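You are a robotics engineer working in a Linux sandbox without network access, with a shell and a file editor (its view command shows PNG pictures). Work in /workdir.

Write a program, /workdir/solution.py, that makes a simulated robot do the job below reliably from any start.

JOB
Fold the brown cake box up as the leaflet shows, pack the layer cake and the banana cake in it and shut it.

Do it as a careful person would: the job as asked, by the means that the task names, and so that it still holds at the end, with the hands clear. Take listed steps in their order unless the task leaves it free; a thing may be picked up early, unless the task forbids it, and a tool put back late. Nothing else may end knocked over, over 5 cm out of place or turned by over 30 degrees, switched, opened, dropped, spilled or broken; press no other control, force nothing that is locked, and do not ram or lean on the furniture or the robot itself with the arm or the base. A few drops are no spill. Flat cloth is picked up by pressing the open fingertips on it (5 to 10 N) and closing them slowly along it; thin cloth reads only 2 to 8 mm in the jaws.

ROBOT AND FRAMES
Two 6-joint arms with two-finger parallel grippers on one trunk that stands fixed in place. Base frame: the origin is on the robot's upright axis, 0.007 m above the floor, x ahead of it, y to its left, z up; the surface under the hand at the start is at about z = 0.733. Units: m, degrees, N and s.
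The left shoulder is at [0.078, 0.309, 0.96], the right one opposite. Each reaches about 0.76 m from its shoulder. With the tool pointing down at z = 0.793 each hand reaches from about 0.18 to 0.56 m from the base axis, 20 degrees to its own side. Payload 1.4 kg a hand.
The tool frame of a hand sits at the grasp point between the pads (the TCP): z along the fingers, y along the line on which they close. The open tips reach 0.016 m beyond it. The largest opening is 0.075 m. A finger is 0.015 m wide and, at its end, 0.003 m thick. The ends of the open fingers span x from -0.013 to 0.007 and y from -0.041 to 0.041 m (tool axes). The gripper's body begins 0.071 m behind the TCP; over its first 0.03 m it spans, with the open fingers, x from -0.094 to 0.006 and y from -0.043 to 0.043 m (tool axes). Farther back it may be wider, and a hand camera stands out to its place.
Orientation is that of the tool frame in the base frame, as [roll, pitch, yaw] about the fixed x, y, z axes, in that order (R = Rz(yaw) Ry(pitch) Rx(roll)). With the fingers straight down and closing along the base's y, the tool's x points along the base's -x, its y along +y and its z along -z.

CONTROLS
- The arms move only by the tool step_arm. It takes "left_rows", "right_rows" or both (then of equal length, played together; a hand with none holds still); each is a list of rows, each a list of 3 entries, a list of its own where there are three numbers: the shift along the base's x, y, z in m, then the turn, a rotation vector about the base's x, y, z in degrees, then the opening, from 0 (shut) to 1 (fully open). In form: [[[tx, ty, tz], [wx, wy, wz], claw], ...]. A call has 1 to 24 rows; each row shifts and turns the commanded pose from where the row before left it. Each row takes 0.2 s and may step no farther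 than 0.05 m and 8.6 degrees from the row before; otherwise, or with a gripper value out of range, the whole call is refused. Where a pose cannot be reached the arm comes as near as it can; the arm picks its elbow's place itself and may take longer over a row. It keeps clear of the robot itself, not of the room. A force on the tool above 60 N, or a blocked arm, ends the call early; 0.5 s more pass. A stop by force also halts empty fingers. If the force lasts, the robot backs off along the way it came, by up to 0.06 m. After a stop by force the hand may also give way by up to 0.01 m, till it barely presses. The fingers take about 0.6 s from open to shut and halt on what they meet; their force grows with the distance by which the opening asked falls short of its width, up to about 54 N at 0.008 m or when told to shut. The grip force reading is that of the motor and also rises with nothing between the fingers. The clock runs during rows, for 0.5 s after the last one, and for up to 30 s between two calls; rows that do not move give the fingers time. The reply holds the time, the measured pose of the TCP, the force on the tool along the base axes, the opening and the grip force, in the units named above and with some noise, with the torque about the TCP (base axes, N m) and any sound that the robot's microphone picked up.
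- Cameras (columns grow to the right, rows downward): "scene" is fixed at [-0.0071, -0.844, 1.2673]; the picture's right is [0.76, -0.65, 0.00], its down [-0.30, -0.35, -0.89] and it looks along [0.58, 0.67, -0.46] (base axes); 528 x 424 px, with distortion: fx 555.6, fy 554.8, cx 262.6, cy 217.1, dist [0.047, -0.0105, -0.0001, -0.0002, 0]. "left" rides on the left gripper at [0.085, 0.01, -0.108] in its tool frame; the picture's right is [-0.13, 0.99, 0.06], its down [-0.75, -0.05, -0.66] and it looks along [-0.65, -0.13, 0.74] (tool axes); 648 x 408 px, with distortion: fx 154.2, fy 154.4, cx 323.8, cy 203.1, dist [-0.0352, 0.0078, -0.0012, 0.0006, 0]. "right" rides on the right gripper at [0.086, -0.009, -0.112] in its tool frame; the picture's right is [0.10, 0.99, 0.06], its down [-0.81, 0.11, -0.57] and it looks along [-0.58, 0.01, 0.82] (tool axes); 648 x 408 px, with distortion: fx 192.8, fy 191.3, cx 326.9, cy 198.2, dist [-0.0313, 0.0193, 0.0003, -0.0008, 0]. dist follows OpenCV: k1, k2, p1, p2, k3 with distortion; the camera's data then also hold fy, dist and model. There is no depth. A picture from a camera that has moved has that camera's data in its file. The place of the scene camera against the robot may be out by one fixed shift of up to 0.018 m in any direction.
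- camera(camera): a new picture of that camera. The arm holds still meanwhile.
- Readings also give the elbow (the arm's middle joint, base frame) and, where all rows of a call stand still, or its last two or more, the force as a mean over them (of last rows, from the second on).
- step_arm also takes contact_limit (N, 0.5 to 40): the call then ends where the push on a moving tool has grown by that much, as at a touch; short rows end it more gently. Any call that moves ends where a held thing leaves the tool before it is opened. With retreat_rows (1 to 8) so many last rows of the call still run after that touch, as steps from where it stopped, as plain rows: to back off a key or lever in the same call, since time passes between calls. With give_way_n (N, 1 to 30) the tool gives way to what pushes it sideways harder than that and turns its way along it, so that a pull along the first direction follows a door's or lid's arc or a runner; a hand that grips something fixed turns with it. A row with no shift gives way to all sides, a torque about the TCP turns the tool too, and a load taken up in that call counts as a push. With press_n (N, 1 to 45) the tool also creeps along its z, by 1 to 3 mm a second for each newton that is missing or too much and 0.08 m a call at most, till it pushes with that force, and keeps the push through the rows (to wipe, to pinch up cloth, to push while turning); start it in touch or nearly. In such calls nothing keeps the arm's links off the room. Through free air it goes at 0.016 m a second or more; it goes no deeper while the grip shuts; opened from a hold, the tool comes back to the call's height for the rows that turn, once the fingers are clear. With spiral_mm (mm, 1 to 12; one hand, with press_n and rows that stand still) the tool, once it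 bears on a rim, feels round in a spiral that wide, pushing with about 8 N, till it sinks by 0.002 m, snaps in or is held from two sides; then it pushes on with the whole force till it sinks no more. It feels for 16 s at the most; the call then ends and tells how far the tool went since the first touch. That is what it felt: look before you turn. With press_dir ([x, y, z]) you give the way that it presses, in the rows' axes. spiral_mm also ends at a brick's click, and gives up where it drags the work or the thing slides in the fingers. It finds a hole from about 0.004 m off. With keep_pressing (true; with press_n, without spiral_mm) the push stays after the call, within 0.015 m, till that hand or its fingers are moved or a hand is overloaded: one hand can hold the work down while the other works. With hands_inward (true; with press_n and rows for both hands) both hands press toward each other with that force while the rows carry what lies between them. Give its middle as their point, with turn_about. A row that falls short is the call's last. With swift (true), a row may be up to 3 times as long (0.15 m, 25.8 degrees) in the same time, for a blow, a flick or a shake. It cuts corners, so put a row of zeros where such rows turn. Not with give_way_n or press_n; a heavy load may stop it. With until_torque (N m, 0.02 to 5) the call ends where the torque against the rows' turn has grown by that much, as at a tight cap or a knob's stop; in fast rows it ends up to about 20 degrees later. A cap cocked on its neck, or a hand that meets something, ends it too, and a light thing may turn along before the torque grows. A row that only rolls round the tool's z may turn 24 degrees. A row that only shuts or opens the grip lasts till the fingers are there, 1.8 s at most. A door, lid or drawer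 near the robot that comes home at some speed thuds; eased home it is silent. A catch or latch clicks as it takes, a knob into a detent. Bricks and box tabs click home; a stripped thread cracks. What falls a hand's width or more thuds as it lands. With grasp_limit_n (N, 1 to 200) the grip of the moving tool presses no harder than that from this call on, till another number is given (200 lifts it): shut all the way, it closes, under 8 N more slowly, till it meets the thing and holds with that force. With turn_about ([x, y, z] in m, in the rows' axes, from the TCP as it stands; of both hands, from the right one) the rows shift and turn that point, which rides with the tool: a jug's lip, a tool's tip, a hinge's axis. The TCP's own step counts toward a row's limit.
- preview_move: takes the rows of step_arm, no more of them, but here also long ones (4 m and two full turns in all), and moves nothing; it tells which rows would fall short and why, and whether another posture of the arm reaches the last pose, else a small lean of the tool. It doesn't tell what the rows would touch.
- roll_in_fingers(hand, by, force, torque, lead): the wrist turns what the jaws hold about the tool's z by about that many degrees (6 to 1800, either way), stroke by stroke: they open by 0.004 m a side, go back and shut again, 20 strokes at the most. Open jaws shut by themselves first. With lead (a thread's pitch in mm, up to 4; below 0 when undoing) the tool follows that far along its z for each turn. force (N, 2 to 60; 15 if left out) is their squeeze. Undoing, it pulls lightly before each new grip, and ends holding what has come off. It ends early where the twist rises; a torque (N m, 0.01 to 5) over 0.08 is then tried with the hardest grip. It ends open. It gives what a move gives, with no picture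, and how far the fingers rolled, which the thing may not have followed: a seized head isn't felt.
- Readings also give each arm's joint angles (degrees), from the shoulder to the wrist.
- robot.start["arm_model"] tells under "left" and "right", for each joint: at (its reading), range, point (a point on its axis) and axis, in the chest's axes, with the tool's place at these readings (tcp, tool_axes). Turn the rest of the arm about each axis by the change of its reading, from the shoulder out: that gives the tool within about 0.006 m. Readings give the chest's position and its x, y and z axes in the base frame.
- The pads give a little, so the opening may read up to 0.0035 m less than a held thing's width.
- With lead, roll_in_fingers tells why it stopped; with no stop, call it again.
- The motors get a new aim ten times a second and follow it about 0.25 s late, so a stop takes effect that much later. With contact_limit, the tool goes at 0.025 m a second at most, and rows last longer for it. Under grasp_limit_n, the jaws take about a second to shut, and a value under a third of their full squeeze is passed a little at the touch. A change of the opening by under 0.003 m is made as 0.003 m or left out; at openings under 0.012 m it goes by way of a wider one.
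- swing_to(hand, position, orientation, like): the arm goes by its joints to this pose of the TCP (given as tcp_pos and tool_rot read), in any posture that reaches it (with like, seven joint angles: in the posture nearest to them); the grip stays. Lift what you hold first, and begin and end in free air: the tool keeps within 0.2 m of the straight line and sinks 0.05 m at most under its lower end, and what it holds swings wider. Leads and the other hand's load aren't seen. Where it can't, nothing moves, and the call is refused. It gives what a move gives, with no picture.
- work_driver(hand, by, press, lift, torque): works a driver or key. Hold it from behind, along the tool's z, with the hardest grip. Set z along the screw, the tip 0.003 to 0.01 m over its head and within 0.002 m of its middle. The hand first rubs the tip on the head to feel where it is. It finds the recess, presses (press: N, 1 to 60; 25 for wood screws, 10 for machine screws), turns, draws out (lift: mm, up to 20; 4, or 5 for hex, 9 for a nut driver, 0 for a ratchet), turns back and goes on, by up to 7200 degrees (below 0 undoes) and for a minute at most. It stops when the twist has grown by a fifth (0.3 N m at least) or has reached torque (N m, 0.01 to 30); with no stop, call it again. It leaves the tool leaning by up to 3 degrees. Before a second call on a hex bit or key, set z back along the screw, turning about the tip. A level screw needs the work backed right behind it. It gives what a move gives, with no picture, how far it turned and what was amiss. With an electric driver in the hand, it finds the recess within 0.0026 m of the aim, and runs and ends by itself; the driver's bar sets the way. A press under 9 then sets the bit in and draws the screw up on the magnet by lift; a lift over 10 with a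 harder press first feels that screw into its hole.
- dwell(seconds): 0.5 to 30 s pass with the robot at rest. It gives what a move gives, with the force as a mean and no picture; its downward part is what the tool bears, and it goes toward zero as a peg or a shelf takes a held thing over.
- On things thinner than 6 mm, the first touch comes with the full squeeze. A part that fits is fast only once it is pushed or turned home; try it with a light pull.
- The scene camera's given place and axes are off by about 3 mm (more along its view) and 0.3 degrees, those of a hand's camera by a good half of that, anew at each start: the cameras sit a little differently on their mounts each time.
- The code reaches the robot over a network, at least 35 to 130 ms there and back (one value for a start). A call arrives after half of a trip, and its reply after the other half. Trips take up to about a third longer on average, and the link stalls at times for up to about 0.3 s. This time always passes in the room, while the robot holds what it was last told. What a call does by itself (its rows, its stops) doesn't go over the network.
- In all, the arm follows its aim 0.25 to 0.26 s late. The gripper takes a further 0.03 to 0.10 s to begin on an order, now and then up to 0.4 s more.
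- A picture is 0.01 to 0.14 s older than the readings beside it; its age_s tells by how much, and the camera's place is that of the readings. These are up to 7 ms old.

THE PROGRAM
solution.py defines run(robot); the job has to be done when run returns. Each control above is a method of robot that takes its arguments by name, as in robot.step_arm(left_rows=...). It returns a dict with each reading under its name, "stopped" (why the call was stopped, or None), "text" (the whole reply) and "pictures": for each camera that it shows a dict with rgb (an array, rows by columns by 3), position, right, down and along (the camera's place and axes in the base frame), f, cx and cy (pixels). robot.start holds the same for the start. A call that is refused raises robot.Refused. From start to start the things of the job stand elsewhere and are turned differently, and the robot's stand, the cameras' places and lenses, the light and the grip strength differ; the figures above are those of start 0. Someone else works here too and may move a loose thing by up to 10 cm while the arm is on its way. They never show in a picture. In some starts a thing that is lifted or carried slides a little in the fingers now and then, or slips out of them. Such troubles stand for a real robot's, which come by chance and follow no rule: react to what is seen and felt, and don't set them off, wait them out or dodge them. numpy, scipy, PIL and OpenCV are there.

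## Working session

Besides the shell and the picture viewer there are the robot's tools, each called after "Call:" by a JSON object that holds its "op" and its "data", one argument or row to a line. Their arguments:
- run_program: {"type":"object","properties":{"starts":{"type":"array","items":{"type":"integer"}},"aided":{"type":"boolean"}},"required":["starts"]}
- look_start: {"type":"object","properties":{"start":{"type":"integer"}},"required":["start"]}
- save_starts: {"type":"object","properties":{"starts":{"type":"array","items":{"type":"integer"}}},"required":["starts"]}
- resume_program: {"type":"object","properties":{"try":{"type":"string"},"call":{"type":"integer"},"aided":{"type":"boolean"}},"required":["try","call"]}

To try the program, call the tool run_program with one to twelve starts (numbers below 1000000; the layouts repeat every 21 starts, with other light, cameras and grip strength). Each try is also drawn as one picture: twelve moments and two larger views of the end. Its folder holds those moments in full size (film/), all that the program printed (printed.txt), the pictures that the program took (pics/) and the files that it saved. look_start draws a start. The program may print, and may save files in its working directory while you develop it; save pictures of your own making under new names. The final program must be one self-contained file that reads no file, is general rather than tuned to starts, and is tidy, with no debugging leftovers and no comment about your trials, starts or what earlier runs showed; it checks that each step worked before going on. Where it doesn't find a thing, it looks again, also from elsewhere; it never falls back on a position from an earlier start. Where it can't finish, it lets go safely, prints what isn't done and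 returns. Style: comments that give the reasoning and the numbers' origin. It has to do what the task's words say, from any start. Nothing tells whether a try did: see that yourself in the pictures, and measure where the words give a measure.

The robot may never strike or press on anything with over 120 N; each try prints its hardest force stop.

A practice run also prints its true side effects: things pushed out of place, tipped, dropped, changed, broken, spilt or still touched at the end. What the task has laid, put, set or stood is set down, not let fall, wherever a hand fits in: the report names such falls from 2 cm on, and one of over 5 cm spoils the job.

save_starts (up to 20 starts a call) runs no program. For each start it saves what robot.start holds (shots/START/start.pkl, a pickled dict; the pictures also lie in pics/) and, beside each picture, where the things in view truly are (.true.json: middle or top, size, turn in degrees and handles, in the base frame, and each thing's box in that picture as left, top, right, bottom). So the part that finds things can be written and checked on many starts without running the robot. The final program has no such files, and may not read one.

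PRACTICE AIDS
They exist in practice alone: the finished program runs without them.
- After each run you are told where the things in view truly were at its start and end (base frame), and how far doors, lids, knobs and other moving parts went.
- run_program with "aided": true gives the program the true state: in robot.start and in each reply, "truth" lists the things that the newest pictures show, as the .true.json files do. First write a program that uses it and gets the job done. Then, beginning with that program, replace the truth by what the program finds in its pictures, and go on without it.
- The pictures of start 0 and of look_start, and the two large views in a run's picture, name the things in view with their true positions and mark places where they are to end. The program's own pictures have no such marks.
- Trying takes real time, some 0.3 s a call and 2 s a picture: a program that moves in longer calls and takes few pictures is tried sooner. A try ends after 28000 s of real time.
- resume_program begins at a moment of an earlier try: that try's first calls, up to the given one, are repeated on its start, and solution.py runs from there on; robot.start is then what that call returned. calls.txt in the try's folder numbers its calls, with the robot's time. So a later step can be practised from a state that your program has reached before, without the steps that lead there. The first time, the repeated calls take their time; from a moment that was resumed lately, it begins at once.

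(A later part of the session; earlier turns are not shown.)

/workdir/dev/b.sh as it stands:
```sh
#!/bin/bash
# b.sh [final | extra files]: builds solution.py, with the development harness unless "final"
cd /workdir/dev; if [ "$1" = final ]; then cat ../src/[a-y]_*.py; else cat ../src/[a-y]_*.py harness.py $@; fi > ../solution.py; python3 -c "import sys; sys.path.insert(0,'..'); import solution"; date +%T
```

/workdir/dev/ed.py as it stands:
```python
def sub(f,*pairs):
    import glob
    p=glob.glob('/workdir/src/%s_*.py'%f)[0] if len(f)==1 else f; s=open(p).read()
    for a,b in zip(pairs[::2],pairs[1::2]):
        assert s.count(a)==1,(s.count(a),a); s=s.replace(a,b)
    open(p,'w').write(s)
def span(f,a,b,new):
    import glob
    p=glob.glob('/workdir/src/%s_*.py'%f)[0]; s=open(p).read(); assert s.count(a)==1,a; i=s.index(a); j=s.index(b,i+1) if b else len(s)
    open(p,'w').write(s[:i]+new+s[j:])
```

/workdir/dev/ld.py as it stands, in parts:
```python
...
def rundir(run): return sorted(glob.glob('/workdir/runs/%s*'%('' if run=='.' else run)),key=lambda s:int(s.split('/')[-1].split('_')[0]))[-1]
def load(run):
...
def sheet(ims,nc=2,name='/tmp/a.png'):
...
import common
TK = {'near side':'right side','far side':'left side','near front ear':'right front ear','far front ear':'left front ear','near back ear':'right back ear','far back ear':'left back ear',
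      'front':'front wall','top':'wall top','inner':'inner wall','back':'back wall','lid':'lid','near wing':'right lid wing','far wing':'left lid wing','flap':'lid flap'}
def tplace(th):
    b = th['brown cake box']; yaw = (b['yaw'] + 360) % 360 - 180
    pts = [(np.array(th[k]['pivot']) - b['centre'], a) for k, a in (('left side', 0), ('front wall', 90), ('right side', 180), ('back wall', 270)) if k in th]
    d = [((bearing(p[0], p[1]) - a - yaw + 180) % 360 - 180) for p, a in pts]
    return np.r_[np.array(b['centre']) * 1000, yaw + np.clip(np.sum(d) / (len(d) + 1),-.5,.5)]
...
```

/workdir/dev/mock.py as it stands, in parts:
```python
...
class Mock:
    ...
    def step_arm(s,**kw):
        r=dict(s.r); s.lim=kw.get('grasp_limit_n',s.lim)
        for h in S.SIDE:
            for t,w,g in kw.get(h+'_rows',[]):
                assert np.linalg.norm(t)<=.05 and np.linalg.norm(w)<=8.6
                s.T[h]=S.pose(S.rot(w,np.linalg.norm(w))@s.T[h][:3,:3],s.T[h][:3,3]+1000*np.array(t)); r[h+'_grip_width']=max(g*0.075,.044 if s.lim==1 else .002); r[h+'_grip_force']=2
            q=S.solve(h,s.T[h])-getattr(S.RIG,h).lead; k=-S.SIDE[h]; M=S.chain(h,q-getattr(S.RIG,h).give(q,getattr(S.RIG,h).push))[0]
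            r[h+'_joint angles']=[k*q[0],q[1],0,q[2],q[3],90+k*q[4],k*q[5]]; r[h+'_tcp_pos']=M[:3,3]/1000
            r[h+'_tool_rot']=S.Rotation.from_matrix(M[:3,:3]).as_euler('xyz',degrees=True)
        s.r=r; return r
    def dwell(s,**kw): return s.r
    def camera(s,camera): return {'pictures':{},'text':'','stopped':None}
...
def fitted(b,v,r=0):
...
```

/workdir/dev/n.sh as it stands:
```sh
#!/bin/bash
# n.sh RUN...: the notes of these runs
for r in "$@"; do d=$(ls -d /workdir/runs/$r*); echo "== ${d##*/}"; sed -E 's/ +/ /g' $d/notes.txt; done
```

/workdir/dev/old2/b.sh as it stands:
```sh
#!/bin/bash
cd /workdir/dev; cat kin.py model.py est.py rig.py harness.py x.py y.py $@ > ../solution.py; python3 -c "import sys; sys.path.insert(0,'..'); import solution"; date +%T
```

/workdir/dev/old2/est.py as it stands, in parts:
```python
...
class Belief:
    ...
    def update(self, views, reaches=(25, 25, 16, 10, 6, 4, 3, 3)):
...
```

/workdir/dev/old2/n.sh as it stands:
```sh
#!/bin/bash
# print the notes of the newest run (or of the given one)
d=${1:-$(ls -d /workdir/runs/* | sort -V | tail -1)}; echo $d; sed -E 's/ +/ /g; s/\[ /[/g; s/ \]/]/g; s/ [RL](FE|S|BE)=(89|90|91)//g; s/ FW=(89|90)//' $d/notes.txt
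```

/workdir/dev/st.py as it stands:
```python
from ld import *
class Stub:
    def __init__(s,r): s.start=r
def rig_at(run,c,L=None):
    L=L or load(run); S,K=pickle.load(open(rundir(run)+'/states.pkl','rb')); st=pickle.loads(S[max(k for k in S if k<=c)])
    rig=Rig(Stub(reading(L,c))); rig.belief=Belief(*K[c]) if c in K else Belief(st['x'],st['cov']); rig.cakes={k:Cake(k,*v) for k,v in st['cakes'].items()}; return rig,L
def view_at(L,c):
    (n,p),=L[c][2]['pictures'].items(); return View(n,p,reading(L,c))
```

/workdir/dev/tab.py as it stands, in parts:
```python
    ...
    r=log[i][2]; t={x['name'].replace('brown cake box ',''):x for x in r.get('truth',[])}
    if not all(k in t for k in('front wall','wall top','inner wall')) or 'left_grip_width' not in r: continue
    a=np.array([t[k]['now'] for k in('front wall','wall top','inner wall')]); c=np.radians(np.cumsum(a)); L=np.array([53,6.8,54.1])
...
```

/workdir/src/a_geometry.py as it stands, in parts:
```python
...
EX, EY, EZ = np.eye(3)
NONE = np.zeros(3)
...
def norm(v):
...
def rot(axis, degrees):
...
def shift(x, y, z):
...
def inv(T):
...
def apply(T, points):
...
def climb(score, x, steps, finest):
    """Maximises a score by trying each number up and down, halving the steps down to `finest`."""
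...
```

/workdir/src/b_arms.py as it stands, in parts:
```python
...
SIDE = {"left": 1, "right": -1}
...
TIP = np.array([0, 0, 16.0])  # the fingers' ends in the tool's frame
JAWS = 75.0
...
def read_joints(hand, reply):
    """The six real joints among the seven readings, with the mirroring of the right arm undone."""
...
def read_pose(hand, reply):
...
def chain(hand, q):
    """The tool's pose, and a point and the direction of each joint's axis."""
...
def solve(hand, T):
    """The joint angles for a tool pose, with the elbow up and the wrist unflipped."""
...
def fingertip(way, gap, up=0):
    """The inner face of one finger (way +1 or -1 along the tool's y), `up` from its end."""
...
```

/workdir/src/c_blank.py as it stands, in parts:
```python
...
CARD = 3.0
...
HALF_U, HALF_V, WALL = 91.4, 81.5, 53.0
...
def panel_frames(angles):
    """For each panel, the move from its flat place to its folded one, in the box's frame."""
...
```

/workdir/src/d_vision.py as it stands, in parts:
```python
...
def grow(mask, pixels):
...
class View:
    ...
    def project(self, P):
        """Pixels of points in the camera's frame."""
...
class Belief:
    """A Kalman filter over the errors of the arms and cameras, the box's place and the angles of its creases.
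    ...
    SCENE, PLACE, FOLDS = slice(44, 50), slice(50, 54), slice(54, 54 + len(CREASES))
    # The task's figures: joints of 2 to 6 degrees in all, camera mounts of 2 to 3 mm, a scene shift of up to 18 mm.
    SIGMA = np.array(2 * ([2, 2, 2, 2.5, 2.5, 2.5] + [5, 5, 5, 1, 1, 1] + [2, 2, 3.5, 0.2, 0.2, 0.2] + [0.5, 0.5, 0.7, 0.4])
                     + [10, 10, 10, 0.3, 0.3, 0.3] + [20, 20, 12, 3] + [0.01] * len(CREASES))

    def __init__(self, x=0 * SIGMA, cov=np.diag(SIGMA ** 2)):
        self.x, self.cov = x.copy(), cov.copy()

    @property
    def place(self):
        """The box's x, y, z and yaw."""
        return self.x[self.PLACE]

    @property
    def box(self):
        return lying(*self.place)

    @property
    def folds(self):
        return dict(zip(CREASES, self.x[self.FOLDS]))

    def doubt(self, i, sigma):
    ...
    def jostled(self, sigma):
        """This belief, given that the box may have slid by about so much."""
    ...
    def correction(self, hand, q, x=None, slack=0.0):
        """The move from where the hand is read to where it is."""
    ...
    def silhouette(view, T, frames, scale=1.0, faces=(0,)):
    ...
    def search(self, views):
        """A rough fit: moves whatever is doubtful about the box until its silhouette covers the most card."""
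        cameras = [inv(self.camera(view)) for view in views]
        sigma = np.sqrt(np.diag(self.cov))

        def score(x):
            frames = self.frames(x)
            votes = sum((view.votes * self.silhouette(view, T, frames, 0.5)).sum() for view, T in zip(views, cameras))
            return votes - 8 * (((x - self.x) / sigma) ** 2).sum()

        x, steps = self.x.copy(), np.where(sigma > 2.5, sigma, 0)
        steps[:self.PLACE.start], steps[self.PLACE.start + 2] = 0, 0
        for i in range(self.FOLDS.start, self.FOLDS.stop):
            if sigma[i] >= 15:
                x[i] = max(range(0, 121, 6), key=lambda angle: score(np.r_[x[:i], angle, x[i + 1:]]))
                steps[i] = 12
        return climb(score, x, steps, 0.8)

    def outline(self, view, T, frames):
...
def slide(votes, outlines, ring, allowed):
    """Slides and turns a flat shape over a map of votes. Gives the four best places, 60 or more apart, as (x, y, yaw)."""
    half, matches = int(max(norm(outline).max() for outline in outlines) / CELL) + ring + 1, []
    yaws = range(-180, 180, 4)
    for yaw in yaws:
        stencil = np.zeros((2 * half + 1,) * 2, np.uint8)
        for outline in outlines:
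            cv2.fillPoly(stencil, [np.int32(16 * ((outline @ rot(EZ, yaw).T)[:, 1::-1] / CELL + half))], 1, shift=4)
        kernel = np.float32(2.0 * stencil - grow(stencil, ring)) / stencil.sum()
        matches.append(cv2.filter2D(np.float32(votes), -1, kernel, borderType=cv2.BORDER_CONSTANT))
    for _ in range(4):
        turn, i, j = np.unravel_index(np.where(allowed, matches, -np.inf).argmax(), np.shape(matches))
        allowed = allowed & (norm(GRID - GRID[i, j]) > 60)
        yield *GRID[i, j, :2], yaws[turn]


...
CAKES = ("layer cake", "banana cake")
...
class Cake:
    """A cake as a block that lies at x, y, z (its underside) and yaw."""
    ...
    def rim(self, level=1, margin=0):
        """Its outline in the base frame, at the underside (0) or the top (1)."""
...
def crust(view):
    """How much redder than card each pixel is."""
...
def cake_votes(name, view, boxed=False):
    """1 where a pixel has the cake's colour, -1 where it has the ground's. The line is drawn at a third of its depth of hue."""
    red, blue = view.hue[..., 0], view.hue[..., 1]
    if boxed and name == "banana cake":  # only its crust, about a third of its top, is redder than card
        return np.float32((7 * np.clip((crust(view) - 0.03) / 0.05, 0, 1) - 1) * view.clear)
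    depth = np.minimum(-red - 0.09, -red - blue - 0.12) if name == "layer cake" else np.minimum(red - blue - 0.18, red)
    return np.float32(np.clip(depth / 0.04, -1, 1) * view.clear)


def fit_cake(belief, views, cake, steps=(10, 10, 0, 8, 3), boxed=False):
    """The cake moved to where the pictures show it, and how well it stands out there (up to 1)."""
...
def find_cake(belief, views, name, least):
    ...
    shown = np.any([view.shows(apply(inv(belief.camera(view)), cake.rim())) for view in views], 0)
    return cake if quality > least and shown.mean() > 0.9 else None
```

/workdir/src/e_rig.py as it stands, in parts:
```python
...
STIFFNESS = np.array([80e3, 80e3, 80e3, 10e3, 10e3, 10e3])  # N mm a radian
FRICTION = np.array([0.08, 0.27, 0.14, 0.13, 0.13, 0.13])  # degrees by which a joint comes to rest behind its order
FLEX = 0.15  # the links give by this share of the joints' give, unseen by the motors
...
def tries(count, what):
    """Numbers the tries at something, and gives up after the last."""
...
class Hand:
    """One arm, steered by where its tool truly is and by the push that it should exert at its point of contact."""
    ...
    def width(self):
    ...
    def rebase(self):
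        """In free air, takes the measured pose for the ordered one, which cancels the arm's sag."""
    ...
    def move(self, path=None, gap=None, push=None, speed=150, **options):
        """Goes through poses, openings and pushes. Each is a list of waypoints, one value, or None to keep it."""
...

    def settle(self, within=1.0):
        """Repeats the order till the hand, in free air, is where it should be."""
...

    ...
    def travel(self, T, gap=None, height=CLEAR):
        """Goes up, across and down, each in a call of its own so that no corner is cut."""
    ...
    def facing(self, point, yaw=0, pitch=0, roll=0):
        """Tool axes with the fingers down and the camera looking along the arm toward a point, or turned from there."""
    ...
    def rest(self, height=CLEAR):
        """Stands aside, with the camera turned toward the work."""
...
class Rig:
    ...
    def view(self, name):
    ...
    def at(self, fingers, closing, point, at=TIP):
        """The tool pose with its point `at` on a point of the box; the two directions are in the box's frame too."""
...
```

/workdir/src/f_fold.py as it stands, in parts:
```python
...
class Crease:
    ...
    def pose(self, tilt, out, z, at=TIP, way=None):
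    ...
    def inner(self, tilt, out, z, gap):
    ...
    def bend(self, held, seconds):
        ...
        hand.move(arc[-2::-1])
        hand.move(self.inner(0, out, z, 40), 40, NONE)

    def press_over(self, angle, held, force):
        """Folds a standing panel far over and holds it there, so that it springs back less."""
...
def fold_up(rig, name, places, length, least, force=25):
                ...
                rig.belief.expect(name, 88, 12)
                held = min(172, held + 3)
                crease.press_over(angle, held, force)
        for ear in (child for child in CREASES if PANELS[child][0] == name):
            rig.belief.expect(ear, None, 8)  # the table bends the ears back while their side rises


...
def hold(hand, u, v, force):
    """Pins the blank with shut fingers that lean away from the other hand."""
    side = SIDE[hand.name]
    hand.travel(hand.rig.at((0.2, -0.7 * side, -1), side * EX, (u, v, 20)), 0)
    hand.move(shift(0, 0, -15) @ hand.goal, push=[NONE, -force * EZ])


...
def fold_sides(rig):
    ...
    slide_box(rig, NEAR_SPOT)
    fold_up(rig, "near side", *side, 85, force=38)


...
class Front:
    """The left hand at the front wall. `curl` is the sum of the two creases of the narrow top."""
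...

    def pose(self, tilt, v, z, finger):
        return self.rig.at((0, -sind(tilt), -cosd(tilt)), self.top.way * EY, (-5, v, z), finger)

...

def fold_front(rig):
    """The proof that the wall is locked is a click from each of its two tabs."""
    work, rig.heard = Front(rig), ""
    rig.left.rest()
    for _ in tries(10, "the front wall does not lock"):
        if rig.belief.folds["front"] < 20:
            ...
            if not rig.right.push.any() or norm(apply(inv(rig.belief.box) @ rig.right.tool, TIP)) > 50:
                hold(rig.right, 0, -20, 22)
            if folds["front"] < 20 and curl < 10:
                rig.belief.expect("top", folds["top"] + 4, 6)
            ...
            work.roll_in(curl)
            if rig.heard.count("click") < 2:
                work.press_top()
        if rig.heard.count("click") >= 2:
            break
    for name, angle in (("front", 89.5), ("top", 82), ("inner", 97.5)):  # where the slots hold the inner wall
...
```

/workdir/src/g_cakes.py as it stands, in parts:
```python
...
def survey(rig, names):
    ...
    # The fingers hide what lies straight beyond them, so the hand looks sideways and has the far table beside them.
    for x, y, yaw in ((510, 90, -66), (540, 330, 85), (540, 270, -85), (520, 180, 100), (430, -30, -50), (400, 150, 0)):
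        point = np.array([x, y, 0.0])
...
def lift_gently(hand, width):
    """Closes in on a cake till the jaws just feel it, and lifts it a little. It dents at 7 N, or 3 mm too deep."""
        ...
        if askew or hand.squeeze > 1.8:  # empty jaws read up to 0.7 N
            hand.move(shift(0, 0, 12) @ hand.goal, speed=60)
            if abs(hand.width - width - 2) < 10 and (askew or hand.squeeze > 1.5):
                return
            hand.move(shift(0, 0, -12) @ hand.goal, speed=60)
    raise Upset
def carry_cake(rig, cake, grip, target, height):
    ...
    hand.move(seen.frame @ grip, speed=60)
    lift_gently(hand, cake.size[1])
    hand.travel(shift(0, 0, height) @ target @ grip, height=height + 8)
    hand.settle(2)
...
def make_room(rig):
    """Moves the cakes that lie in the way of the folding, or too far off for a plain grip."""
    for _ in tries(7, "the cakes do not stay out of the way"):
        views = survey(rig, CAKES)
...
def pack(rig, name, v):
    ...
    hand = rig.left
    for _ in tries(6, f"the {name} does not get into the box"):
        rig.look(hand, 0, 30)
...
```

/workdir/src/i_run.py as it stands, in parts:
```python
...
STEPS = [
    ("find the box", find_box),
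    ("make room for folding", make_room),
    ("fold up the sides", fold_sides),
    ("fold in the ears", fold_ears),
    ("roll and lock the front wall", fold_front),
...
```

View /tmp/a.png

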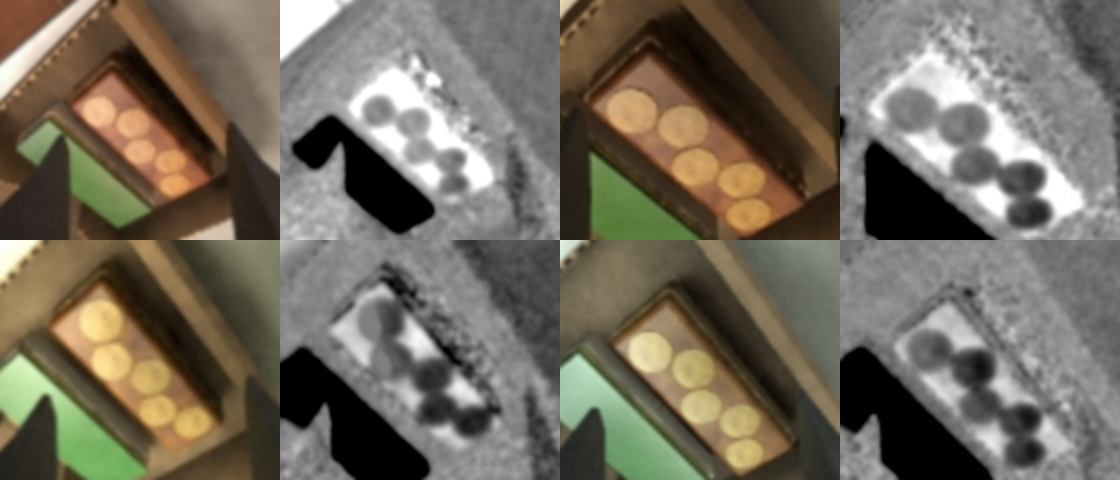

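```bash
cd /workdir/dev; cat > /tmp/t.py <<'EOF'
from ld import *
for run in ('051_start0','051_start1','051_start2','047_start4'):
    L=load(run); S,K=pickle.load(open(rundir(run)+'/states.pkl','rb')); th={}
    i0=next(i for i,x in enumerate(L) if x[1].get('grasp_limit_n')==20); st=pickle.loads(S[min(k for k in S if k>i0)]); B=Belief(st['x'],st['cov']); print(run,st['off'])
    for i,(n,k,r) in enumerate(L[:i0+15]):
        th.update({x['name'].replace('brown cake box ',''):x for x in r.get('truth',[])})
        if i<i0-3 or n=='camera' or not(n=='dwell' or i in(i0-3,i0+3,i0+14) or r.get('heard')): continue
        a={x:th[TK[x]]['now'] for x in TK}; q=read_joints('left',r); F=np.array(r['left_wrist_force']); T,pts,ax=chain('left',q)
        T=inv(B.box)@B.correction('left',q,slack=-FLEX*np.degrees(np.cross(ax,apply(T,TIP)-pts)@-F/STIFFNESS))@read_pose('left',r)
        print(' ',i,n[:2],[a[x] for x in('front','top','inner','near side','far side')],'tab',apply(panel_frames(a)['inner'],(50,196,0))[1:],'tip',apply(T,TIP)[1:],'w%.1f'%(1e3*r['left_grip_width']),F[2],r.get('heard') or '')
EOF
./py /tmp/t.py
```

```text
051_start0 [-2.7 -0.8  5.2 -0.5]
  490 st [90.0, 69.6, 110.5, 88.9, 89.2] tab [75.2  0.7] tip [76.6  2.5] w8.8 0.3 
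  492 dw [90.1, 72.5, 107.8, 88.9, 89.2] tab [75.3  0.3] tip [85.6  1.2] w8.4 3.2 
  494 dw [89.9, 73.0, 107.2, 88.9, 89.2] tab [75.2  0.3] tip [83.6  6.1] w8.8 33.1 
  496 st [89.7, 75.8, 103.2, 88.8, 89.2] tab [74.  0.] tip [82.5  1.1] w74.5 0.9 
  504 st [89.6, 80.5, 98.6, 88.8, 89.1] tab [73.9 -0.5] tip [70.4 17. ] w0.0 3.9 click, click
  505 dw [89.6, 80.5, 98.6, 88.8, 89.1] tab [73.9 -0.5] tip [68.  17.6] w0.0 3.6 
  507 st [89.5, 80.5, 98.6, 88.8, 89.1] tab [73.9 -0.5] tip [70.6 75.4] w0.0 -1.4 
051_start1 [-1.7  1.9  0.5  0.1]
  432 st [90.0, 71.6, 108.6, 90.3, 88.4] tab [75.2  0.4] tip [78.7  4.5] w8.6 1.8 
  434 dw [90.3, 73.7, 106.5, 90.3, 88.5] tab [75.2  0.2] tip [86.8  4.2] w8.6 4.9 
  436 dw [90.0, 74.2, 106.1, 90.3, 88.5] tab [75.2  0.2] tip [86.6  7.5] w9.0 33.4 
  438 st [89.6, 77.5, 101.6, 90.3, 88.6] tab [74.  -0.2] tip [75.5  3.5] w74.9 1.8 
  446 st [89.6, 80.4, 98.7, 90.3, 88.7] tab [73.9 -0.5] tip [66.4 13.7] w0.0 3.6 click, click
  447 dw [89.6, 80.4, 98.7, 90.3, 88.7] tab [73.9 -0.5] tip [65.7 14.8] w0.0 5.4 
  449 st [89.5, 80.4, 98.7, 90.3, 88.7] tab [73.9 -0.5] tip [75.8 72.1] w0.0 -1.1 
051_start2 [2.1 1.8 1.6 0.1]
  511 st [90.0, 69.3, 110.8, 90.8, 88.3] tab [75.2  0.7] tip [77.8  1.7] w8.6 3.7 
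  513 dw [90.0, 71.0, 109.2, 90.8, 88.4] tab [75.3  0.5] tip [78.4  1.4] w8.6 3.2 
  515 dw [89.9, 71.4, 108.8, 90.8, 88.4] tab [75.2  0.5] tip [71.8  3.4] w8.8 31.0 
  517 st [89.8, 69.6, 108.8, 90.8, 88.4] tab [73.6  0.7] tip [70.1  2. ] w74.4 0.3 
  526 dw [89.8, 69.8, 108.3, 90.8, 88.3] tab [73.3  0.7] tip [71.9 60.2] w0.0 19.4 
  528 st [89.8, 69.7, 108.2, 90.8, 88.3] tab [73.1  0.7] tip [75.7 57.4] w0.0 1.5 
047_start4 [ 2.5 -0.4 -2.4  0.5]
  460 st [90.0, 69.6, 110.5, 89.9, 89.7] tab [75.2  0.7] tip [73.8  7. ] w8.5 4.6 
  462 dw [90.0, 72.2, 108.1, 89.9, 89.7] tab [75.3  0.4] tip [81.6  5.1] w8.4 5.2 
  464 dw [89.9, 72.6, 107.6, 89.8, 89.7] tab [75.2  0.3] tip [80.7  8.1] w8.7 33.1 
  466 st [89.6, 76.6, 102.5, 89.8, 89.6] tab [74.  -0.1] tip [72.7  4.1] w74.5 0.3 
  474 st [89.5, 93.8, 86.2, 89.8, 89.6] tab [74.7 -2.1] tip [72.8 59.5] w0.0 17.4 click, click
  475 dw [89.5, 93.8, 86.2, 89.8, 89.7] tab [74.7 -2.1] tip [72.9 60.1] w0.0 18.9 
  477 st [89.5, 93.8, 85.4, 89.8, 89.7] tab [73.9 -2.1] tip [70.4 75.9] w0.0 -1.2 
```

```bash
cd /workdir/dev; ./n.sh 051_start1 | grep "FL=17" | cut -c1-600; ./n.sh 051_start2 | grep "ns=15" | cut -c1-400;  ./n.sh 051_start0 | grep "fs=15" | cut -c1-300; cat ov.py | cut -c1-250
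```

```text
[685] <595 92,86 0,-2,0> stroke: FL=17 <609 91,92 0,-1,0> stroke: FL=29 <623 88,87 -1,-1,0 FL~32> LEFT (FL=117) bend: FL=66 box457,-23,749,0 <640 84,82 -1,-1,0 FL~-4> stroke: <655 64,79 1,-3,0 FL~6> stroke: box456,-32,749,0 <669 59,88,77 1,19,0 FL~45> (FL=117 box458,-11,749,0) bend: FL=68 box459,-34,749,0 <685 90,91 0,-1,0> 
[184] <109 86,96 0,3,0> stroke: <123 88,96 0,3,0> LIMIT(fold_up/stroke J6 3) stroke: box511,-134,743,-19 <137 84,94 1,3,0> stroke: ns=15 <153 100,97 1,0,0> stroke: ns=25 <167 98,95 2,0,0> LEFT (ns=109 LI=3 box518,-139,751,-19 t4) bend: ns=61 LI=0 box521,-140,743,-20 <184 93,97 0,0,1> 
[310] <280 92,96 2,-2,0> (ns=143 nfe=-19 nbe=-19) press_over: ns=85 nfe=-8 nbe=-8 <296 96,96 2,-1,1> (ns=154 nfe=-56 nbe=-56) press_over: ns=92 nfe=-30 nbe=-30 <310 89,94 3,-1,0 nbe~-1> 
[259] <188 85,94 1,1,1> stroke: <202 81,96 1,2,1> stroke: fs=15 <217 78,93 1,2,0> stroke: fs=25 <231 77,95 1,1,0> (fs=117 box415,-233,734,0) bend: fs=66 <247 71,95 1,-1,1> (fs=147 ffe=-27 fbe=-27 box406,-235,735,0) bend: fs=86 ffe=-12 fbe=-12 <259 71,96 1,-1,0 ffe~-1> 
"""ov.py RUN:CALL[s] ...: refits a look and draws it"""
from ld import *
ims=[]; cache={}
for a in sys.argv[1:]:
    run,c=a.split(':'); both=c.endswith('s'); c=int(c.rstrip('s'))
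    if run not in cache: cache[run]=load(run),pickle.load(open(rundir(run)+'/states.pkl','rb'))[1]
    L,K=cache[run]; vs=[]
    for i in (c-1,c):
        n=list(L[i][2]['pictures'])[0]; vs.append(View(n,L[i][2]['pictures'][n],reading(L,i)))
    b,sh=Belief(*K[c]).jostled(10).fitted(vs); print(c,np.round(sh,2)*100,b.place,*[round(a) for k,a in b.folds.items()])
    ims+=[overlay(b,v,str(c)) for v in vs[:1+both]]
sheet(ims)
```

```bash
cd /workdir/dev; ./py ov.py 051_start1:640s; ./py tr.py 051_start1 right 624 640 flap lid | cut -c1-100
```

```text
640 [84. 82.] [454.7 -21.9 749.5   0. ] 88 82 98 0 0 -4 90 90 90 97 90 89 89 101
624 4 g68 w68 0N 6,-269,77 6,-337,74 F -7,0,1 | 29 -0  
625 3 g68 w68 0N -14,-268,11 -14,-336,7 F 7,-1,-2 | 29 -0  
626 1 g68 w68 0N 2,-268,7 2,-336,4 F -3,1,0 | 29 -0  
627 1 g68 w68 0N -6,-269,7 -7,-336,4 F 4,0,0 | 29 -0  
628 1 g68 w68 0N 7,-271,7 7,-339,5 F -4,1,2 | 29 -0  
629 3 g52 w52 0N 4,-281,4 4,-333,4 F -2,2,-5 | 29 -0  
630 12 g3 w4 4N 2,-287,25 2,-291,25 F 1,1,-1 | 85 0  STOP
631 1 g3 w4 4N -3,-287,24 -3,-290,24 F 2,1,0 | 86 0 d2,1,0,0 
632 1 g0 w2 57N 1,-285,25 1,-287,25 F 0,1,0 | 90 0 d3,-1,0,0 
633 7 g0 w2 57N 4,-274,23 4,-276,24 F -5,0,-1 | 117 0 d6,2,0,0 
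634 dw w2 57N 0,-275,23 0,-277,24 F 0,0,-2 | 117 0 d5,2,0,0 
635 6 g0 w2 57N 8,-285,27 8,-287,27 F -4,-1,-3 | 90 -0 d2,2,0,0 
636 1 g40 w40 0N -1,-271,26 -1,-312,26 F 2,1,0 | 66 -0 d0,-15,0,0 
637 2 g40 w40 0N 1,-271,74 1,-311,74 F 0,0,1 | 66 -0 d0,-15,0,0 
638 4 g75 w75 0N 29,-156,104 30,-231,105 F 10,2,2 | 66 -0 d0,-15,0,0 
```

View /tmp/a.png

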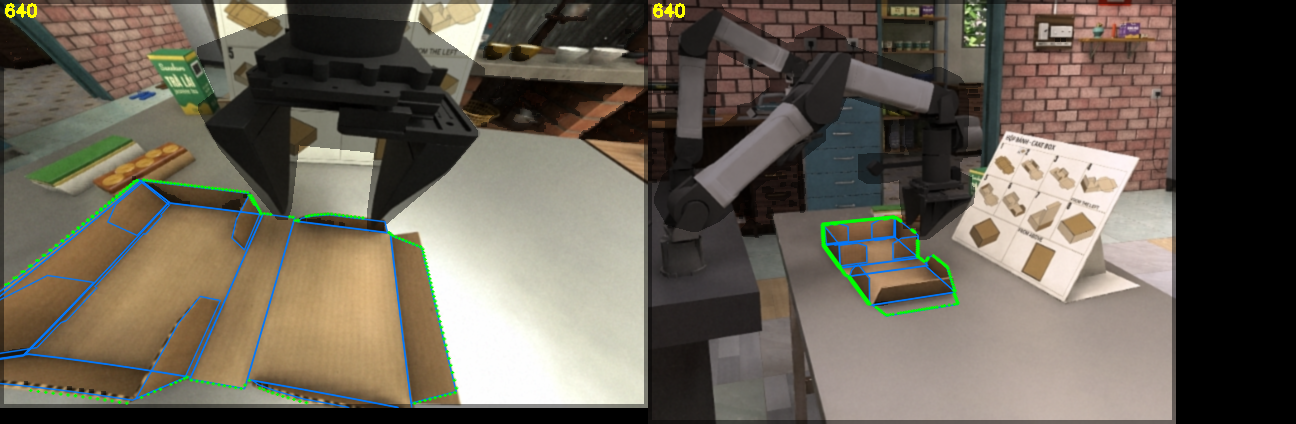

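```bash
cd /workdir/dev; cat > /tmp/t.py <<'EOF'
from ld import *
np.set_printoptions(precision=2)
D=[]
for ri,run in enumerate(('051_start0','051_start1','051_start2','047_start4')):
    L=pickle.load(open(rundir(run)+'/log.pkl','rb')); C={h:read_pose(h,L[0][2]) for h in SIDE}; prev=L[0][2]
    for n,k,r in L[1:]:
        if n=='camera': continue
        for h in SIDE:
            rows=k.get(h+'_rows')
            if not rows: continue
            Q=[solve(h,C[h])]
            for t,w,g in rows: C[h]=pose(rot(w,norm(np.array(w)))@C[h][:3,:3],C[h][:3,3]+1000*np.array(t)); Q.append(solve(h,C[h]))
            if len(rows)==1 and not r['stopped'] and r[h+'_grip_width']>.06 and prev[h+'_grip_width']>.06 and r[h+'_wrist_force'][2]<6:
                q0,q1=solve(h,read_pose(h,prev)),solve(h,read_pose(h,r)); D.append((ri,Q[0]-q0,Q[1]-Q[0],q1-q0,Q[1]-q1))
        if r['stopped']: C={h:read_pose(h,r) for h in SIDE}
        prev=r
R,E0,DC,DQ,E1=map(np.array,zip(*D)); print(len(R))
for j in range(5):
    o=[]
    for lo,hi in ((0,.1),(.1,.25),(.25,.5),(.5,.8),(.8,1.2),(1.2,2),(2,9)):
        m=(abs(DC[:,j])>=lo)&(abs(DC[:,j])<hi); d=((DC-DQ)*np.sign(DC))[m,j]
        o.append('%.1f:n%d %.2f±%.2f'%(lo,m.sum(),d.mean(),d.std()) if m.sum()>2 else '')
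    print('J%d'%(j+1),*o)
m=np.flatnonzero(R==1)[60:72]
for i in m: print(E0[i,1:4],DC[i,1:4],DQ[i,1:4],E1[i,1:4])
EOF
./py /tmp/t.py
```

```text
326
J1 0.0:n167 0.01±0.11 0.1:n97 0.00±0.11 0.2:n43 0.06±0.13 0.5:n12 0.02±0.24 0.8:n6 0.34±0.40  
J2 0.0:n58 0.04±0.16 0.1:n103 0.09±0.16 0.2:n94 0.17±0.23 0.5:n40 0.08±0.41 0.8:n14 0.15±0.56 1.2:n13 0.38±0.50 2.0:n4 0.54±0.68
J3 0.0:n60 0.07±0.33 0.1:n82 0.04±0.26 0.2:n88 0.05±0.33 0.5:n36 0.07±0.30 0.8:n26 -0.02±0.41 1.2:n22 0.00±0.84 2.0:n12 -0.53±0.76
J4 0.0:n57 0.03±0.28 0.1:n91 -0.01±0.24 0.2:n78 0.05±0.28 0.5:n48 0.02±0.40 0.8:n23 -0.06±0.32 1.2:n8 0.04±0.68 2.0:n21 0.34±0.89
J5 0.0:n146 0.02±0.11 0.1:n111 0.07±0.12 0.2:n53 0.14±0.18 0.5:n9 0.27±0.20  1.2:n3 0.64±0.37 
[ 0.11  0.81 -0.71] [ 0.08  0.6  -0.66] [-0.09  1.09 -1.02] [ 0.29  0.33 -0.35]
[ 0.29  0.33 -0.35] [ 0.17 -0.48  0.35] [ 0.32 -0.5   0.49] [ 0.14  0.35 -0.49]
[ 0.14  0.35 -0.49] [-0.14  0.02 -0.14] [-0.09  0.07 -0.38] [ 0.08  0.3  -0.25]
[ 0.22 -0.06  0.05] [-0.24  0.   -0.07] [ 0.13 -0.18  0.24] [-0.15  0.13 -0.25]
[-0.15  0.13 -0.25] [-0.36  0.18 -0.3 ] [-0.14 -0.09 -0.32] [-0.37  0.4  -0.24]
[-0.37  0.4  -0.24] [-0.23  0.28  0.01] [-0.01  0.33 -0.14] [-0.59  0.34 -0.09]
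[ 0.03  0.71 -0.67] [-0.09  0.28 -0.58] [ 0.02  0.55 -0.79] [-0.08  0.44 -0.46]
[-0.08  0.44 -0.46] [-0.11 -0.27  0.21] [ 0.02 -0.12  0.1 ] [-0.21  0.3  -0.34]
[-0.21  0.3  -0.34] [-0.13 -0.14  0.11] [-0.09  0.1  -0.12] [-0.26  0.05 -0.1 ]
[ 0.26 -0.1   0.04] [-1.27 -2.5   3.22] [-0.5  -2.42  3.14] [-0.5  -0.18  0.13]
[0.26 0.03 0.02] [ 0.9  -1.34  0.77] [ 1.18 -1.65  0.76] [-0.01  0.34  0.03]
[ 0.76 -0.79  0.55] [ 0.54 -0.08  0.09] [ 0.65 -0.22  0.38] [ 0.64 -0.65  0.25]
```

```bash
cd /workdir/dev; cat > x.py <<'EOF'
def experiment(rig):
    global FRICTION
    hand = rig.right; rng = np.random.default_rng(0); rig.left.rest(); F0 = FRICTION.copy(); D = []
    rows_for = Hand.rows_for
    for k in range(60):
        mode = k % 4; FRICTION = F0 * (1, 1, 0, 0.5)[mode]
        def still(self, steps):
            rows, owners = rows_for(self, steps)
            return (rows + [[[0, 0, 0], [0, 0, 0], rows[-1][2]]] * 2)[:24], (owners + owners[-1:] * 2)[:24]
        Hand.rows_for = still if mode else rows_for
        p = np.array([rng.uniform(340, 510), rng.uniform(-350, -150), 830]); T = pose(hand.facing(p, rng.uniform(-90, 90)), p)
        hand.travel(T, JAWS, 150); m = [hand.miss]
        for i in range(3): hand.rebase(); hand.move(); m.append(hand.miss)
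        for i in range(2): rig.dwell(0.5); m.append(hand.miss)
        D.append(m)
    D = np.array(D)
    for mode in range(4): print(mode, np.round(np.sqrt((norm(D[mode::4]) ** 2).mean(0)), 1), np.round(norm(D[mode::4, 4] - D[mode::4, 3]).mean(), 1), np.round(norm(D[mode::4, 5] - D[mode::4, 4]).mean(), 1), np.round(D[mode::4, 0].mean(0), 1))
STEPS[:] = [('x', experiment)]
EOF
./b.sh x.py
```

```text
14:49:43
```

Call:
{"op": "run_program", "data": {
  "starts": [1],
  "aided": true
}}

```text
start 1: the program ran to its end; ended at 784 s after 515 calls; force stops 0; side effects: none; picture: runs/052_start1/film.png
truly, at the start (base frame, m): brown cake box middle [0.454, -0.124, 0.749], turned -154.0 degrees; layer cake middle [0.576, 0.234, 0.764], turned 128.0 degrees; brown cake box inside top [0.455, -0.125, 0.751], turned -154.0 degrees; banana cake middle [0.528, 0.094, 0.764], turned 178.0 degrees; brown cake box right front ear middle [0.301, -0.08, 0.749], turned to -0.0 degrees (shut 90.0, open 0.0); brown cake box right side middle [0.348, -0.176, 0.749], turned to 0.0 degrees (shut 90.0, open 0.0); brown cake box front wall middle [0.407, -0.027, 0.749], turned to -0.0 degrees (shut 90.0, open 0.0); brown cake box wall top middle [0.393, 0.0, 0.749], turned to -0.0 degrees (shut 90.0, open 0.0); brown cake box inner wall middle [0.38, 0.026, 0.749], turned to -0.0 degrees (shut 90.0, open 0.0); brown cake box right back ear middle [0.396, -0.272, 0.749], turned to 0.0 degrees (shut 90.0, open 0.0); brown cake box back wall middle [0.502, -0.221, 0.749], turned to -0.0 degrees (shut 90.0, open 0.0); brown cake box left front ear middle [0.513, 0.025, 0.749], turned to -0.0 degrees (shut 90.0, open 0.0); brown cake box left side middle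 [0.56, -0.072, 0.749], turned to 0.0 degrees (shut 90.0, open 0.0); brown cake box right lid wing middle [0.453, -0.364, 0.749], turned to 0.0 degrees (shut 90.0, open 0.0); brown cake box left back ear middle [0.608, -0.168, 0.749], turned to 0.0 degrees (shut 90.0, open 0.0); brown cake box lid middle [0.548, -0.313, 0.749], turned to 0.0 degrees (shut 90.0, open 0.0)
truly, at the end (base frame, m): brown cake box middle [0.454, -0.124, 0.749], turned -154.0 degrees; layer cake middle [0.576, 0.234, 0.764], turned 128.0 degrees; brown cake box inside top [0.455, -0.125, 0.751], turned -154.0 degrees; banana cake middle [0.528, 0.094, 0.764], turned 178.0 degrees; brown cake box right lid wing middle [0.453, -0.364, 0.749], turned to 0.0 degrees (shut 90.0, open 0.0); brown cake box right back ear middle [0.396, -0.272, 0.749], turned to 0.0 degrees (shut 90.0, open 0.0); brown cake box right side middle [0.348, -0.176, 0.749], turned to 0.0 degrees (shut 90.0, open 0.0); brown cake box lid middle [0.548, -0.313, 0.749], turned to 0.0 degrees (shut 90.0, open 0.0); brown cake box back wall middle [0.502, -0.221, 0.749], turned to -0.0 degrees (shut 90.0, open 0.0); brown cake box lid flap middle [0.591, -0.402, 0.749], turned to 0.0 degrees (shut 90.0, open 0.0); brown cake box inner wall middle [0.38, 0.026, 0.749], turned to -0.0 degrees (shut 90.0, open 0.0); brown cake box right front ear middle [0.301, -0.08, 0.749], turned to -0.0 degrees (shut 90.0, open 0.0); brown cake box wall top middle [0.393, 0.0, 0.749], turned to -0.0 degrees (shut 90.0, open 0.0); brown cake box left lid wing middle [0.646, -0.269, 0.749], turned to 0.0 degrees (shut 90.0, open 0.0); brown cake box left front ear middle [0.513, 0.025, 0.749], turned to -0.0 degrees (shut 90.0, open 0.0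); brown cake box front wall middle [0.407, -0.027, 0.749], turned to -0.0 degrees (shut 90.0, open 0.0)
truly, parts that move: brown cake box right front ear turns from 90 (shut) to 0 (open) degrees: -0 at the start, -0 to -0 on the way, -0 at the end; brown cake box right side turns from 90 (shut) to 0 (open) degrees: 0 at the start, 0 to 0 on the way, 0 at the end; brown cake box front wall turns from 90 (shut) to 0 (open) degrees: -0 at the start, -0 to -0 on the way, -0 at the end; brown cake box wall top turns from 90 (shut) to 0 (open) degrees: -0 at the start, -0 to -0 on the way, -0 at the end; brown cake box inner wall turns from 90 (shut) to 0 (open) degrees: -0 at the start, -0 to -0 on the way, -0 at the end; brown cake box right back ear turns from 90 (shut) to 0 (open) degrees: 0 at the start, 0 to 0 on the way, 0 at the end; brown cake box back wall turns from 90 (shut) to 0 (open) degrees: -0 at the start, -0 to -0 on the way, -0 at the end; brown cake box left front ear turns from 90 (shut) to 0 (open) degrees: -0 at the start, -0 to -0 on the way, -0 at the end
0 [2.6 2.6 2.2 1.9 1.9 1.9] 0.5 0.0 [-0.1 -0.3 -1.1]
1 [3.3 2.5 2.5 1.5 1.5 1.5] 0.1 0.0 [ 0.6 -0.1 -1.3]
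2 [4.3 2.6 2.5 1.8 1.7 1.7] 0.2 0.0 [-0.1  0.  -3.3]
3 [3.4 1.7 1.5 1.4 1.3 1.3] 0.1 0.0 [ 0.8 -0.1 -2.1]
The box is folded, packed and shut.
```

```bash
cd /workdir/dev; cat > /tmp/e1.py <<'EOF'
from ed import *
sub('e', '[0.08, 0.27, 0.14, 0.13, 0.13, 0.13]', '[0.06, 0.22, 0.1, 0.08, 0.1, 0.1]', 'def settle(self, within=1.0):', 'def settle(self, within=1.5):')
sub('d', '''            votes = sum((view.votes * self.silhouette(view, T, frames, 0.5)).sum() for view, T in zip(views, cameras))
''', '''            votes = sum((view.votes * self.silhouette(view, T, frames, 0.5)).sum() for view, T in zip(views, cameras))
''', '''        for i in range(self.FOLDS.start, self.FOLDS.stop):
            if sigma[i] >= 15:
                x[i] = max(range(0, 121, 6), key=lambda angle: score(np.r_[x[:i], angle, x[i + 1:]]))
                steps[i] = 12
        return climb(score, x, steps, 0.8)
''', '''        unknown = self.FOLDS.start + np.flatnonzero(sigma[self.FOLDS] >= 15)
        steps[unknown] = 12
        for _ in range(1 + unknown.any()):  # two angles can look alike, so all are tried, and again with the box in place
            for i in unknown:
                x[i] = max([x[i], *range(0, 121, 6)], key=lambda angle: score(np.r_[x[:i], angle, x[i + 1:]]))
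            x = climb(score, x, steps, 0.8)
        return x
''', '''    if boxed and name == "banana cake":  # only its crust, about a third of its top, is redder than card
        return np.float32((7 * np.clip((crust(view) - 0.03) / 0.05, 0, 1) - 1) * view.clear)
    depth = np.minimum(-red - 0.09, -red - blue - 0.12) if name == "layer cake" else np.minimum(red - blue - 0.18, red)
''', '''    if name == "layer cake":
        depth = np.minimum(-red - 0.09, -red - blue - 0.12)
    elif boxed:  # its crust is redder than card and its slices are yellower; in deep shadow, hue is mere noise
        light, green = view.rgb.sum(-1), grow(np.uint8(red < -0.12), 2)
        lit = np.minimum(1, light / np.average(light, weights=view.clear + 1e-9))
        depth = 3 * cv2.morphologyEx(np.float32(np.abs(crust(view)) * lit * (1 - green)), cv2.MORPH_CLOSE, np.ones((3, 3))) - 0.09
    else:
        depth = np.minimum(red - blue - 0.18, red)
''', 'shown.mean() > 0.9', 'shown.mean() > least + 0.2')
sub('f', '''        hand.move(self.inner(0, out, z, 40), 40, NONE)
''', '''        hand.move(self.inner(0, out, z, 40), 40, NONE, speed=20)  # slowly, as the jaws follow late
''', '''side * EX, (u, v, 20)), 0)
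    hand.move(shift(0, 0, -15) @ hand.goal, push=[NONE, -force * EZ])''', '''side * EX, (u, v, 17)), 0)
    hand.move(shift(0, 0, -12) @ hand.goal, push=-2 * EZ, speed=15)  # stiff fingers on card make a hard knock
    hand.move(push=-force * EZ)''',
'''                held = min(172, held + 3)
                crease.press_over(angle, held, force)
''', '''                crease.press_over(angle, held + 4, force)
                held = min(168, held + 2)
''', '*side, 85, force=38', '*side, 84, force=38',
'''                hold(rig.right, 0, -20, 22)
''', '''                rig.left.rest()
                hold(rig.right, 0, -20, 22)
''', '''    work, rig.heard = Front(rig), ""
    rig.left.rest()
''', '''    work, rig.heard = Front(rig), ""
''', '''            if rig.heard.count("click") < 2:
                work.press_top()
        if rig.heard.count("click") >= 2:
''', '''            if not work.locked:
                work.press_top()
        if work.locked:
''', '''    """The proof that the wall is locked is a click from each of its two tabs."""
''', '', '''    def pose(self, tilt, v, z, finger):''', '''    @property
    def locked(self):
        """The proof is a click from each of the two tabs."""
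        return self.rig.heard.count("click") >= 2

    def pose(self, tilt, v, z, finger):''')
span('f', '''        for _ in range(4):
            hand.move(self.pose(0, back, 4''', 'def fold_front', '''        over_slots = False
        for _ in range(5):
            z = 15 if over_slots else 4
            hand.move(self.pose(0, back, z, fingertip(self.top.way, 12)), 18, NONE)
            hand.move(gap=0, push=-2 * EZ)
            hand.move([self.pose(tilt, back, z, fingertip(self.top.way, 12)) for tilt in (8, 0)], speed=30)
            self.rig.dwell(2)
            if over_slots := hand.width < 3 * CARD + 2:
                hand.move(push=-30 * EZ, grasp_limit_n=10)  # the slipping pads drag the tabs down into their slots
                hand.move(push=NONE)
            hand.move(gap=hand.width + 9, push=NONE, grasp_limit_n=200)
            if self.locked:
                break
        hand.move(gap=JAWS)

    def press_top(self):
        """Presses on the top, for tabs that stand over their slots. Set askew, the fingers' ends span its width."""
        T = self.rig.at(-EZ, self.top.way * (EX + EY), (-5, 78, WALL))
        self.hand.travel(shift(0, 0, 12) @ T, 0)
        self.hand.settle()
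        self.hand.move(T, push=[-2 * EZ, -18 * EZ], speed=20)
        self.hand.move(push=NONE)


''')
sub('g', '(430, -30, -50), (400, 150, 0))', '(470, 360, -85), (420, 0, -45))', 'tries(7, "the cakes', 'tries(12, "the cakes', 'tries(6, f"the {name} does not get', 'tries(8, f"the {name} does not get',
'''    lift_gently(hand, cake.size[1])
''', '''    if norm(hand.miss) > 16:  # a finger has come down on the cake
        raise Upset
    hand.settle(3)
    lift_gently(hand, cake.size[1])
''', '''            hand.move(shift(0, 0, 12) @ hand.goal, speed=60)
''', '''            hand.move(shift(0, 0, 14) @ hand.goal, speed=60)
            hand.settle(6)
''', 'shift(0, 0, -12) @ hand.goal', 'shift(0, 0, -14) @ hand.goal')
EOF
./py /tmp/e1.py; cat > t_boxed.py <<'EOF'
from st import *
import re
for run in sys.argv[1:]:
    L=load(run); t=open(rundir(run)+'/notes.txt').read(); o=[]
    for c in map(int,re.findall(r'<(\d+) [\d,]+ [^>]*> <\1 (?:lay|ban)',t)):
        rig,L=rig_at(run,c,L); v=view_at(L,c-1); b=rig.belief.jostled(10).fitted([v])[0]; th={x['name']:x for x in L[c][2].get('truth',[])+L[c-1][2].get('truth',[])}
        for n,vv in zip(CAKES,(-36,24)):
            k,q=fit_cake(b,[v],Cake(n,*apply(b.box,(0,vv,1.5)),b.place[3],rig.cakes[n].numbers[4]),(10,10,0,8,0),True)
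            e=(k.numbers[:2]-b.place[:2])-1000*(np.array(th[n]['centre'])-th['brown cake box']['centre'])[:2] if n in th else np.ones(2)*99
            o.append('%s%d'%(n[0],100*q)+('(%d,%d)'%tuple(e) if norm(e)<40 else 'x'))
    print(run,*o)
EOF
./py t_boxed.py 045_start7 047_start4 051_start0 051_start1 & cat t_err.py | cut -c1-300; ./py t_err.py "" 051_start1 051_start0 | cut -c1-500; wait
```

```text
"""t_err.py RUN...: errors of recorded looks, in short"""
from ld import *
import os
from multiprocessing import Pool
cv2.setNumThreads(1); import ld; exec(sys.argv.pop(1),vars(ld))
def one(run):
    L=load(run); S,K=pickle.load(open(rundir(run)+'/states.pkl','rb')); off=pickle.loads(S[max(S)])['off']; out=[]; th={}; E=[]; A=[]; SH=[]; age={}
    for c,x in enumerate(L):
        if x: new={x['name'].replace('brown cake box ',''):x for x in x[2].get('truth',[])}; th.update(new); age.update({k:c for k in new})
        if c not in K or 'scene' not in L[c][2].get('pictures',{}) or L[c-1][0]!='camera': continue
        vs=[View(n,p,reading(L,i)) for i in (c-1,c) for n,p in L[i][2]['pictures'].items()]
        b0=Belief(*K[c]); s0=np.sqrt(np.diag(b0.cov))
        if norm((b0.place-tplace(th)-off)[:3])>22: continue
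        b,sh=b0.jostled(10).fitted(vs); SH.append(sh)
        e=norm((b.place-tplace(th)-off)[:2]); k=s0[54:].argmax(); n=CREASES[k]; a=b.folds[n]-th[TK[n]]['now'] if s0[54+k]>5 and age[TK[n]]>c-2 else 0
        E.append(e); A+=[a]*bool(a)
        if e>4.5 or abs(a)>3.5 or sh[0]<.72: out.append('%d(%d) e%.0f %s%.0f%+.0f'%(c,100*sh[0],e,''.join(w[0] for w in n.split()),th[TK[n]]['now'],a))
    return '%s n%d e%.1f a%.1f sh%s '%(run,len(E),np.sqrt(np.mean(np.square(E))),np.sqrt(np.mean(np.square(A))),np.round(100*np.mean(SH,0)))+' | '.join(out)
with Pool(2) as P: print(*P.map(one,sys.argv[1:],1),sep='\n')
045_start7 l0x b0x l77(-2,0) b0x l78(-4,-1) b0x l77(-3,0) b59(-1,-1) l78(-3,-1) b63(0,-3)
047_start4 l0x b0x l83(1,-1) b0x l85(1,-1) b0x l83(1,0) b54(1,0)
051_start0 l0x b0x l65(5,-4) b-30x l68(1,-4) b-35x l62(1,-1) b1(-18,-3)
051_start1 l0x b0x l83(4,0) b14x l84(6,-1) b24x l83(5,-1) b53(0,0)
051_start1 n49 e1.5 a14.3 sh[94. 94.] 236(98) e1 ffe-11+11 | 299(98) e0 nbe-21+22 | 382(100) e2 t2+5 | 395(100) e2 t4+9 | 655(64) e3 f68-62 | 669(59) e2 f67-49
051_start0 n48 e2.0 a2.0 sh[90. 92.] 158(95) e2 ns21+5 | 247(71) e1 fs66+0 | 259(71) e2 fs86+1 | 458(94) e3 t8+5 | 513(95) e5 fs89+0 | 611(96) e1 nw26+5 | 662(96) e1 f16+4
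```

```bash
cd /workdir/dev; cat > /tmp/t.py <<'EOF'
from st import *
ims=[]
for run,c in (('051_start0',807),('051_start0',770),('051_start1',764)):
    rig,L=rig_at(run,c+1); v=view_at(L,c); rig.belief=rig.belief.jostled(10).fitted([v])[0]; b=rig.belief
    cake=Cake('banana cake',*apply(b.box,(0,24,1.5)),b.place[3],100); r=fit_cake(b,[v],cake,(10,10,0,8,0),True); T=inv(b.camera(v))
    x,y=np.int32(v.project(apply(T,cake.frame[:3,3]))); s=np.s_[max(0,y-70):y+70,x-95:x+95]; im=np.uint8(v.rgb[...,::-1]).copy()
    cv2.polylines(im,[np.int32(v.project(apply(T,r[0].rim())))],True,(255,0,0))
    ims+=[cv2.resize(np.vstack([im[s],np.uint8(128+127*cake_votes(cake.name,v,True)[s])[...,None].repeat(3,2)]),None,fx=2,fy=2)]
sheet(ims,3)
EOF
./py /tmp/t.py
```

```text
(no output)
```

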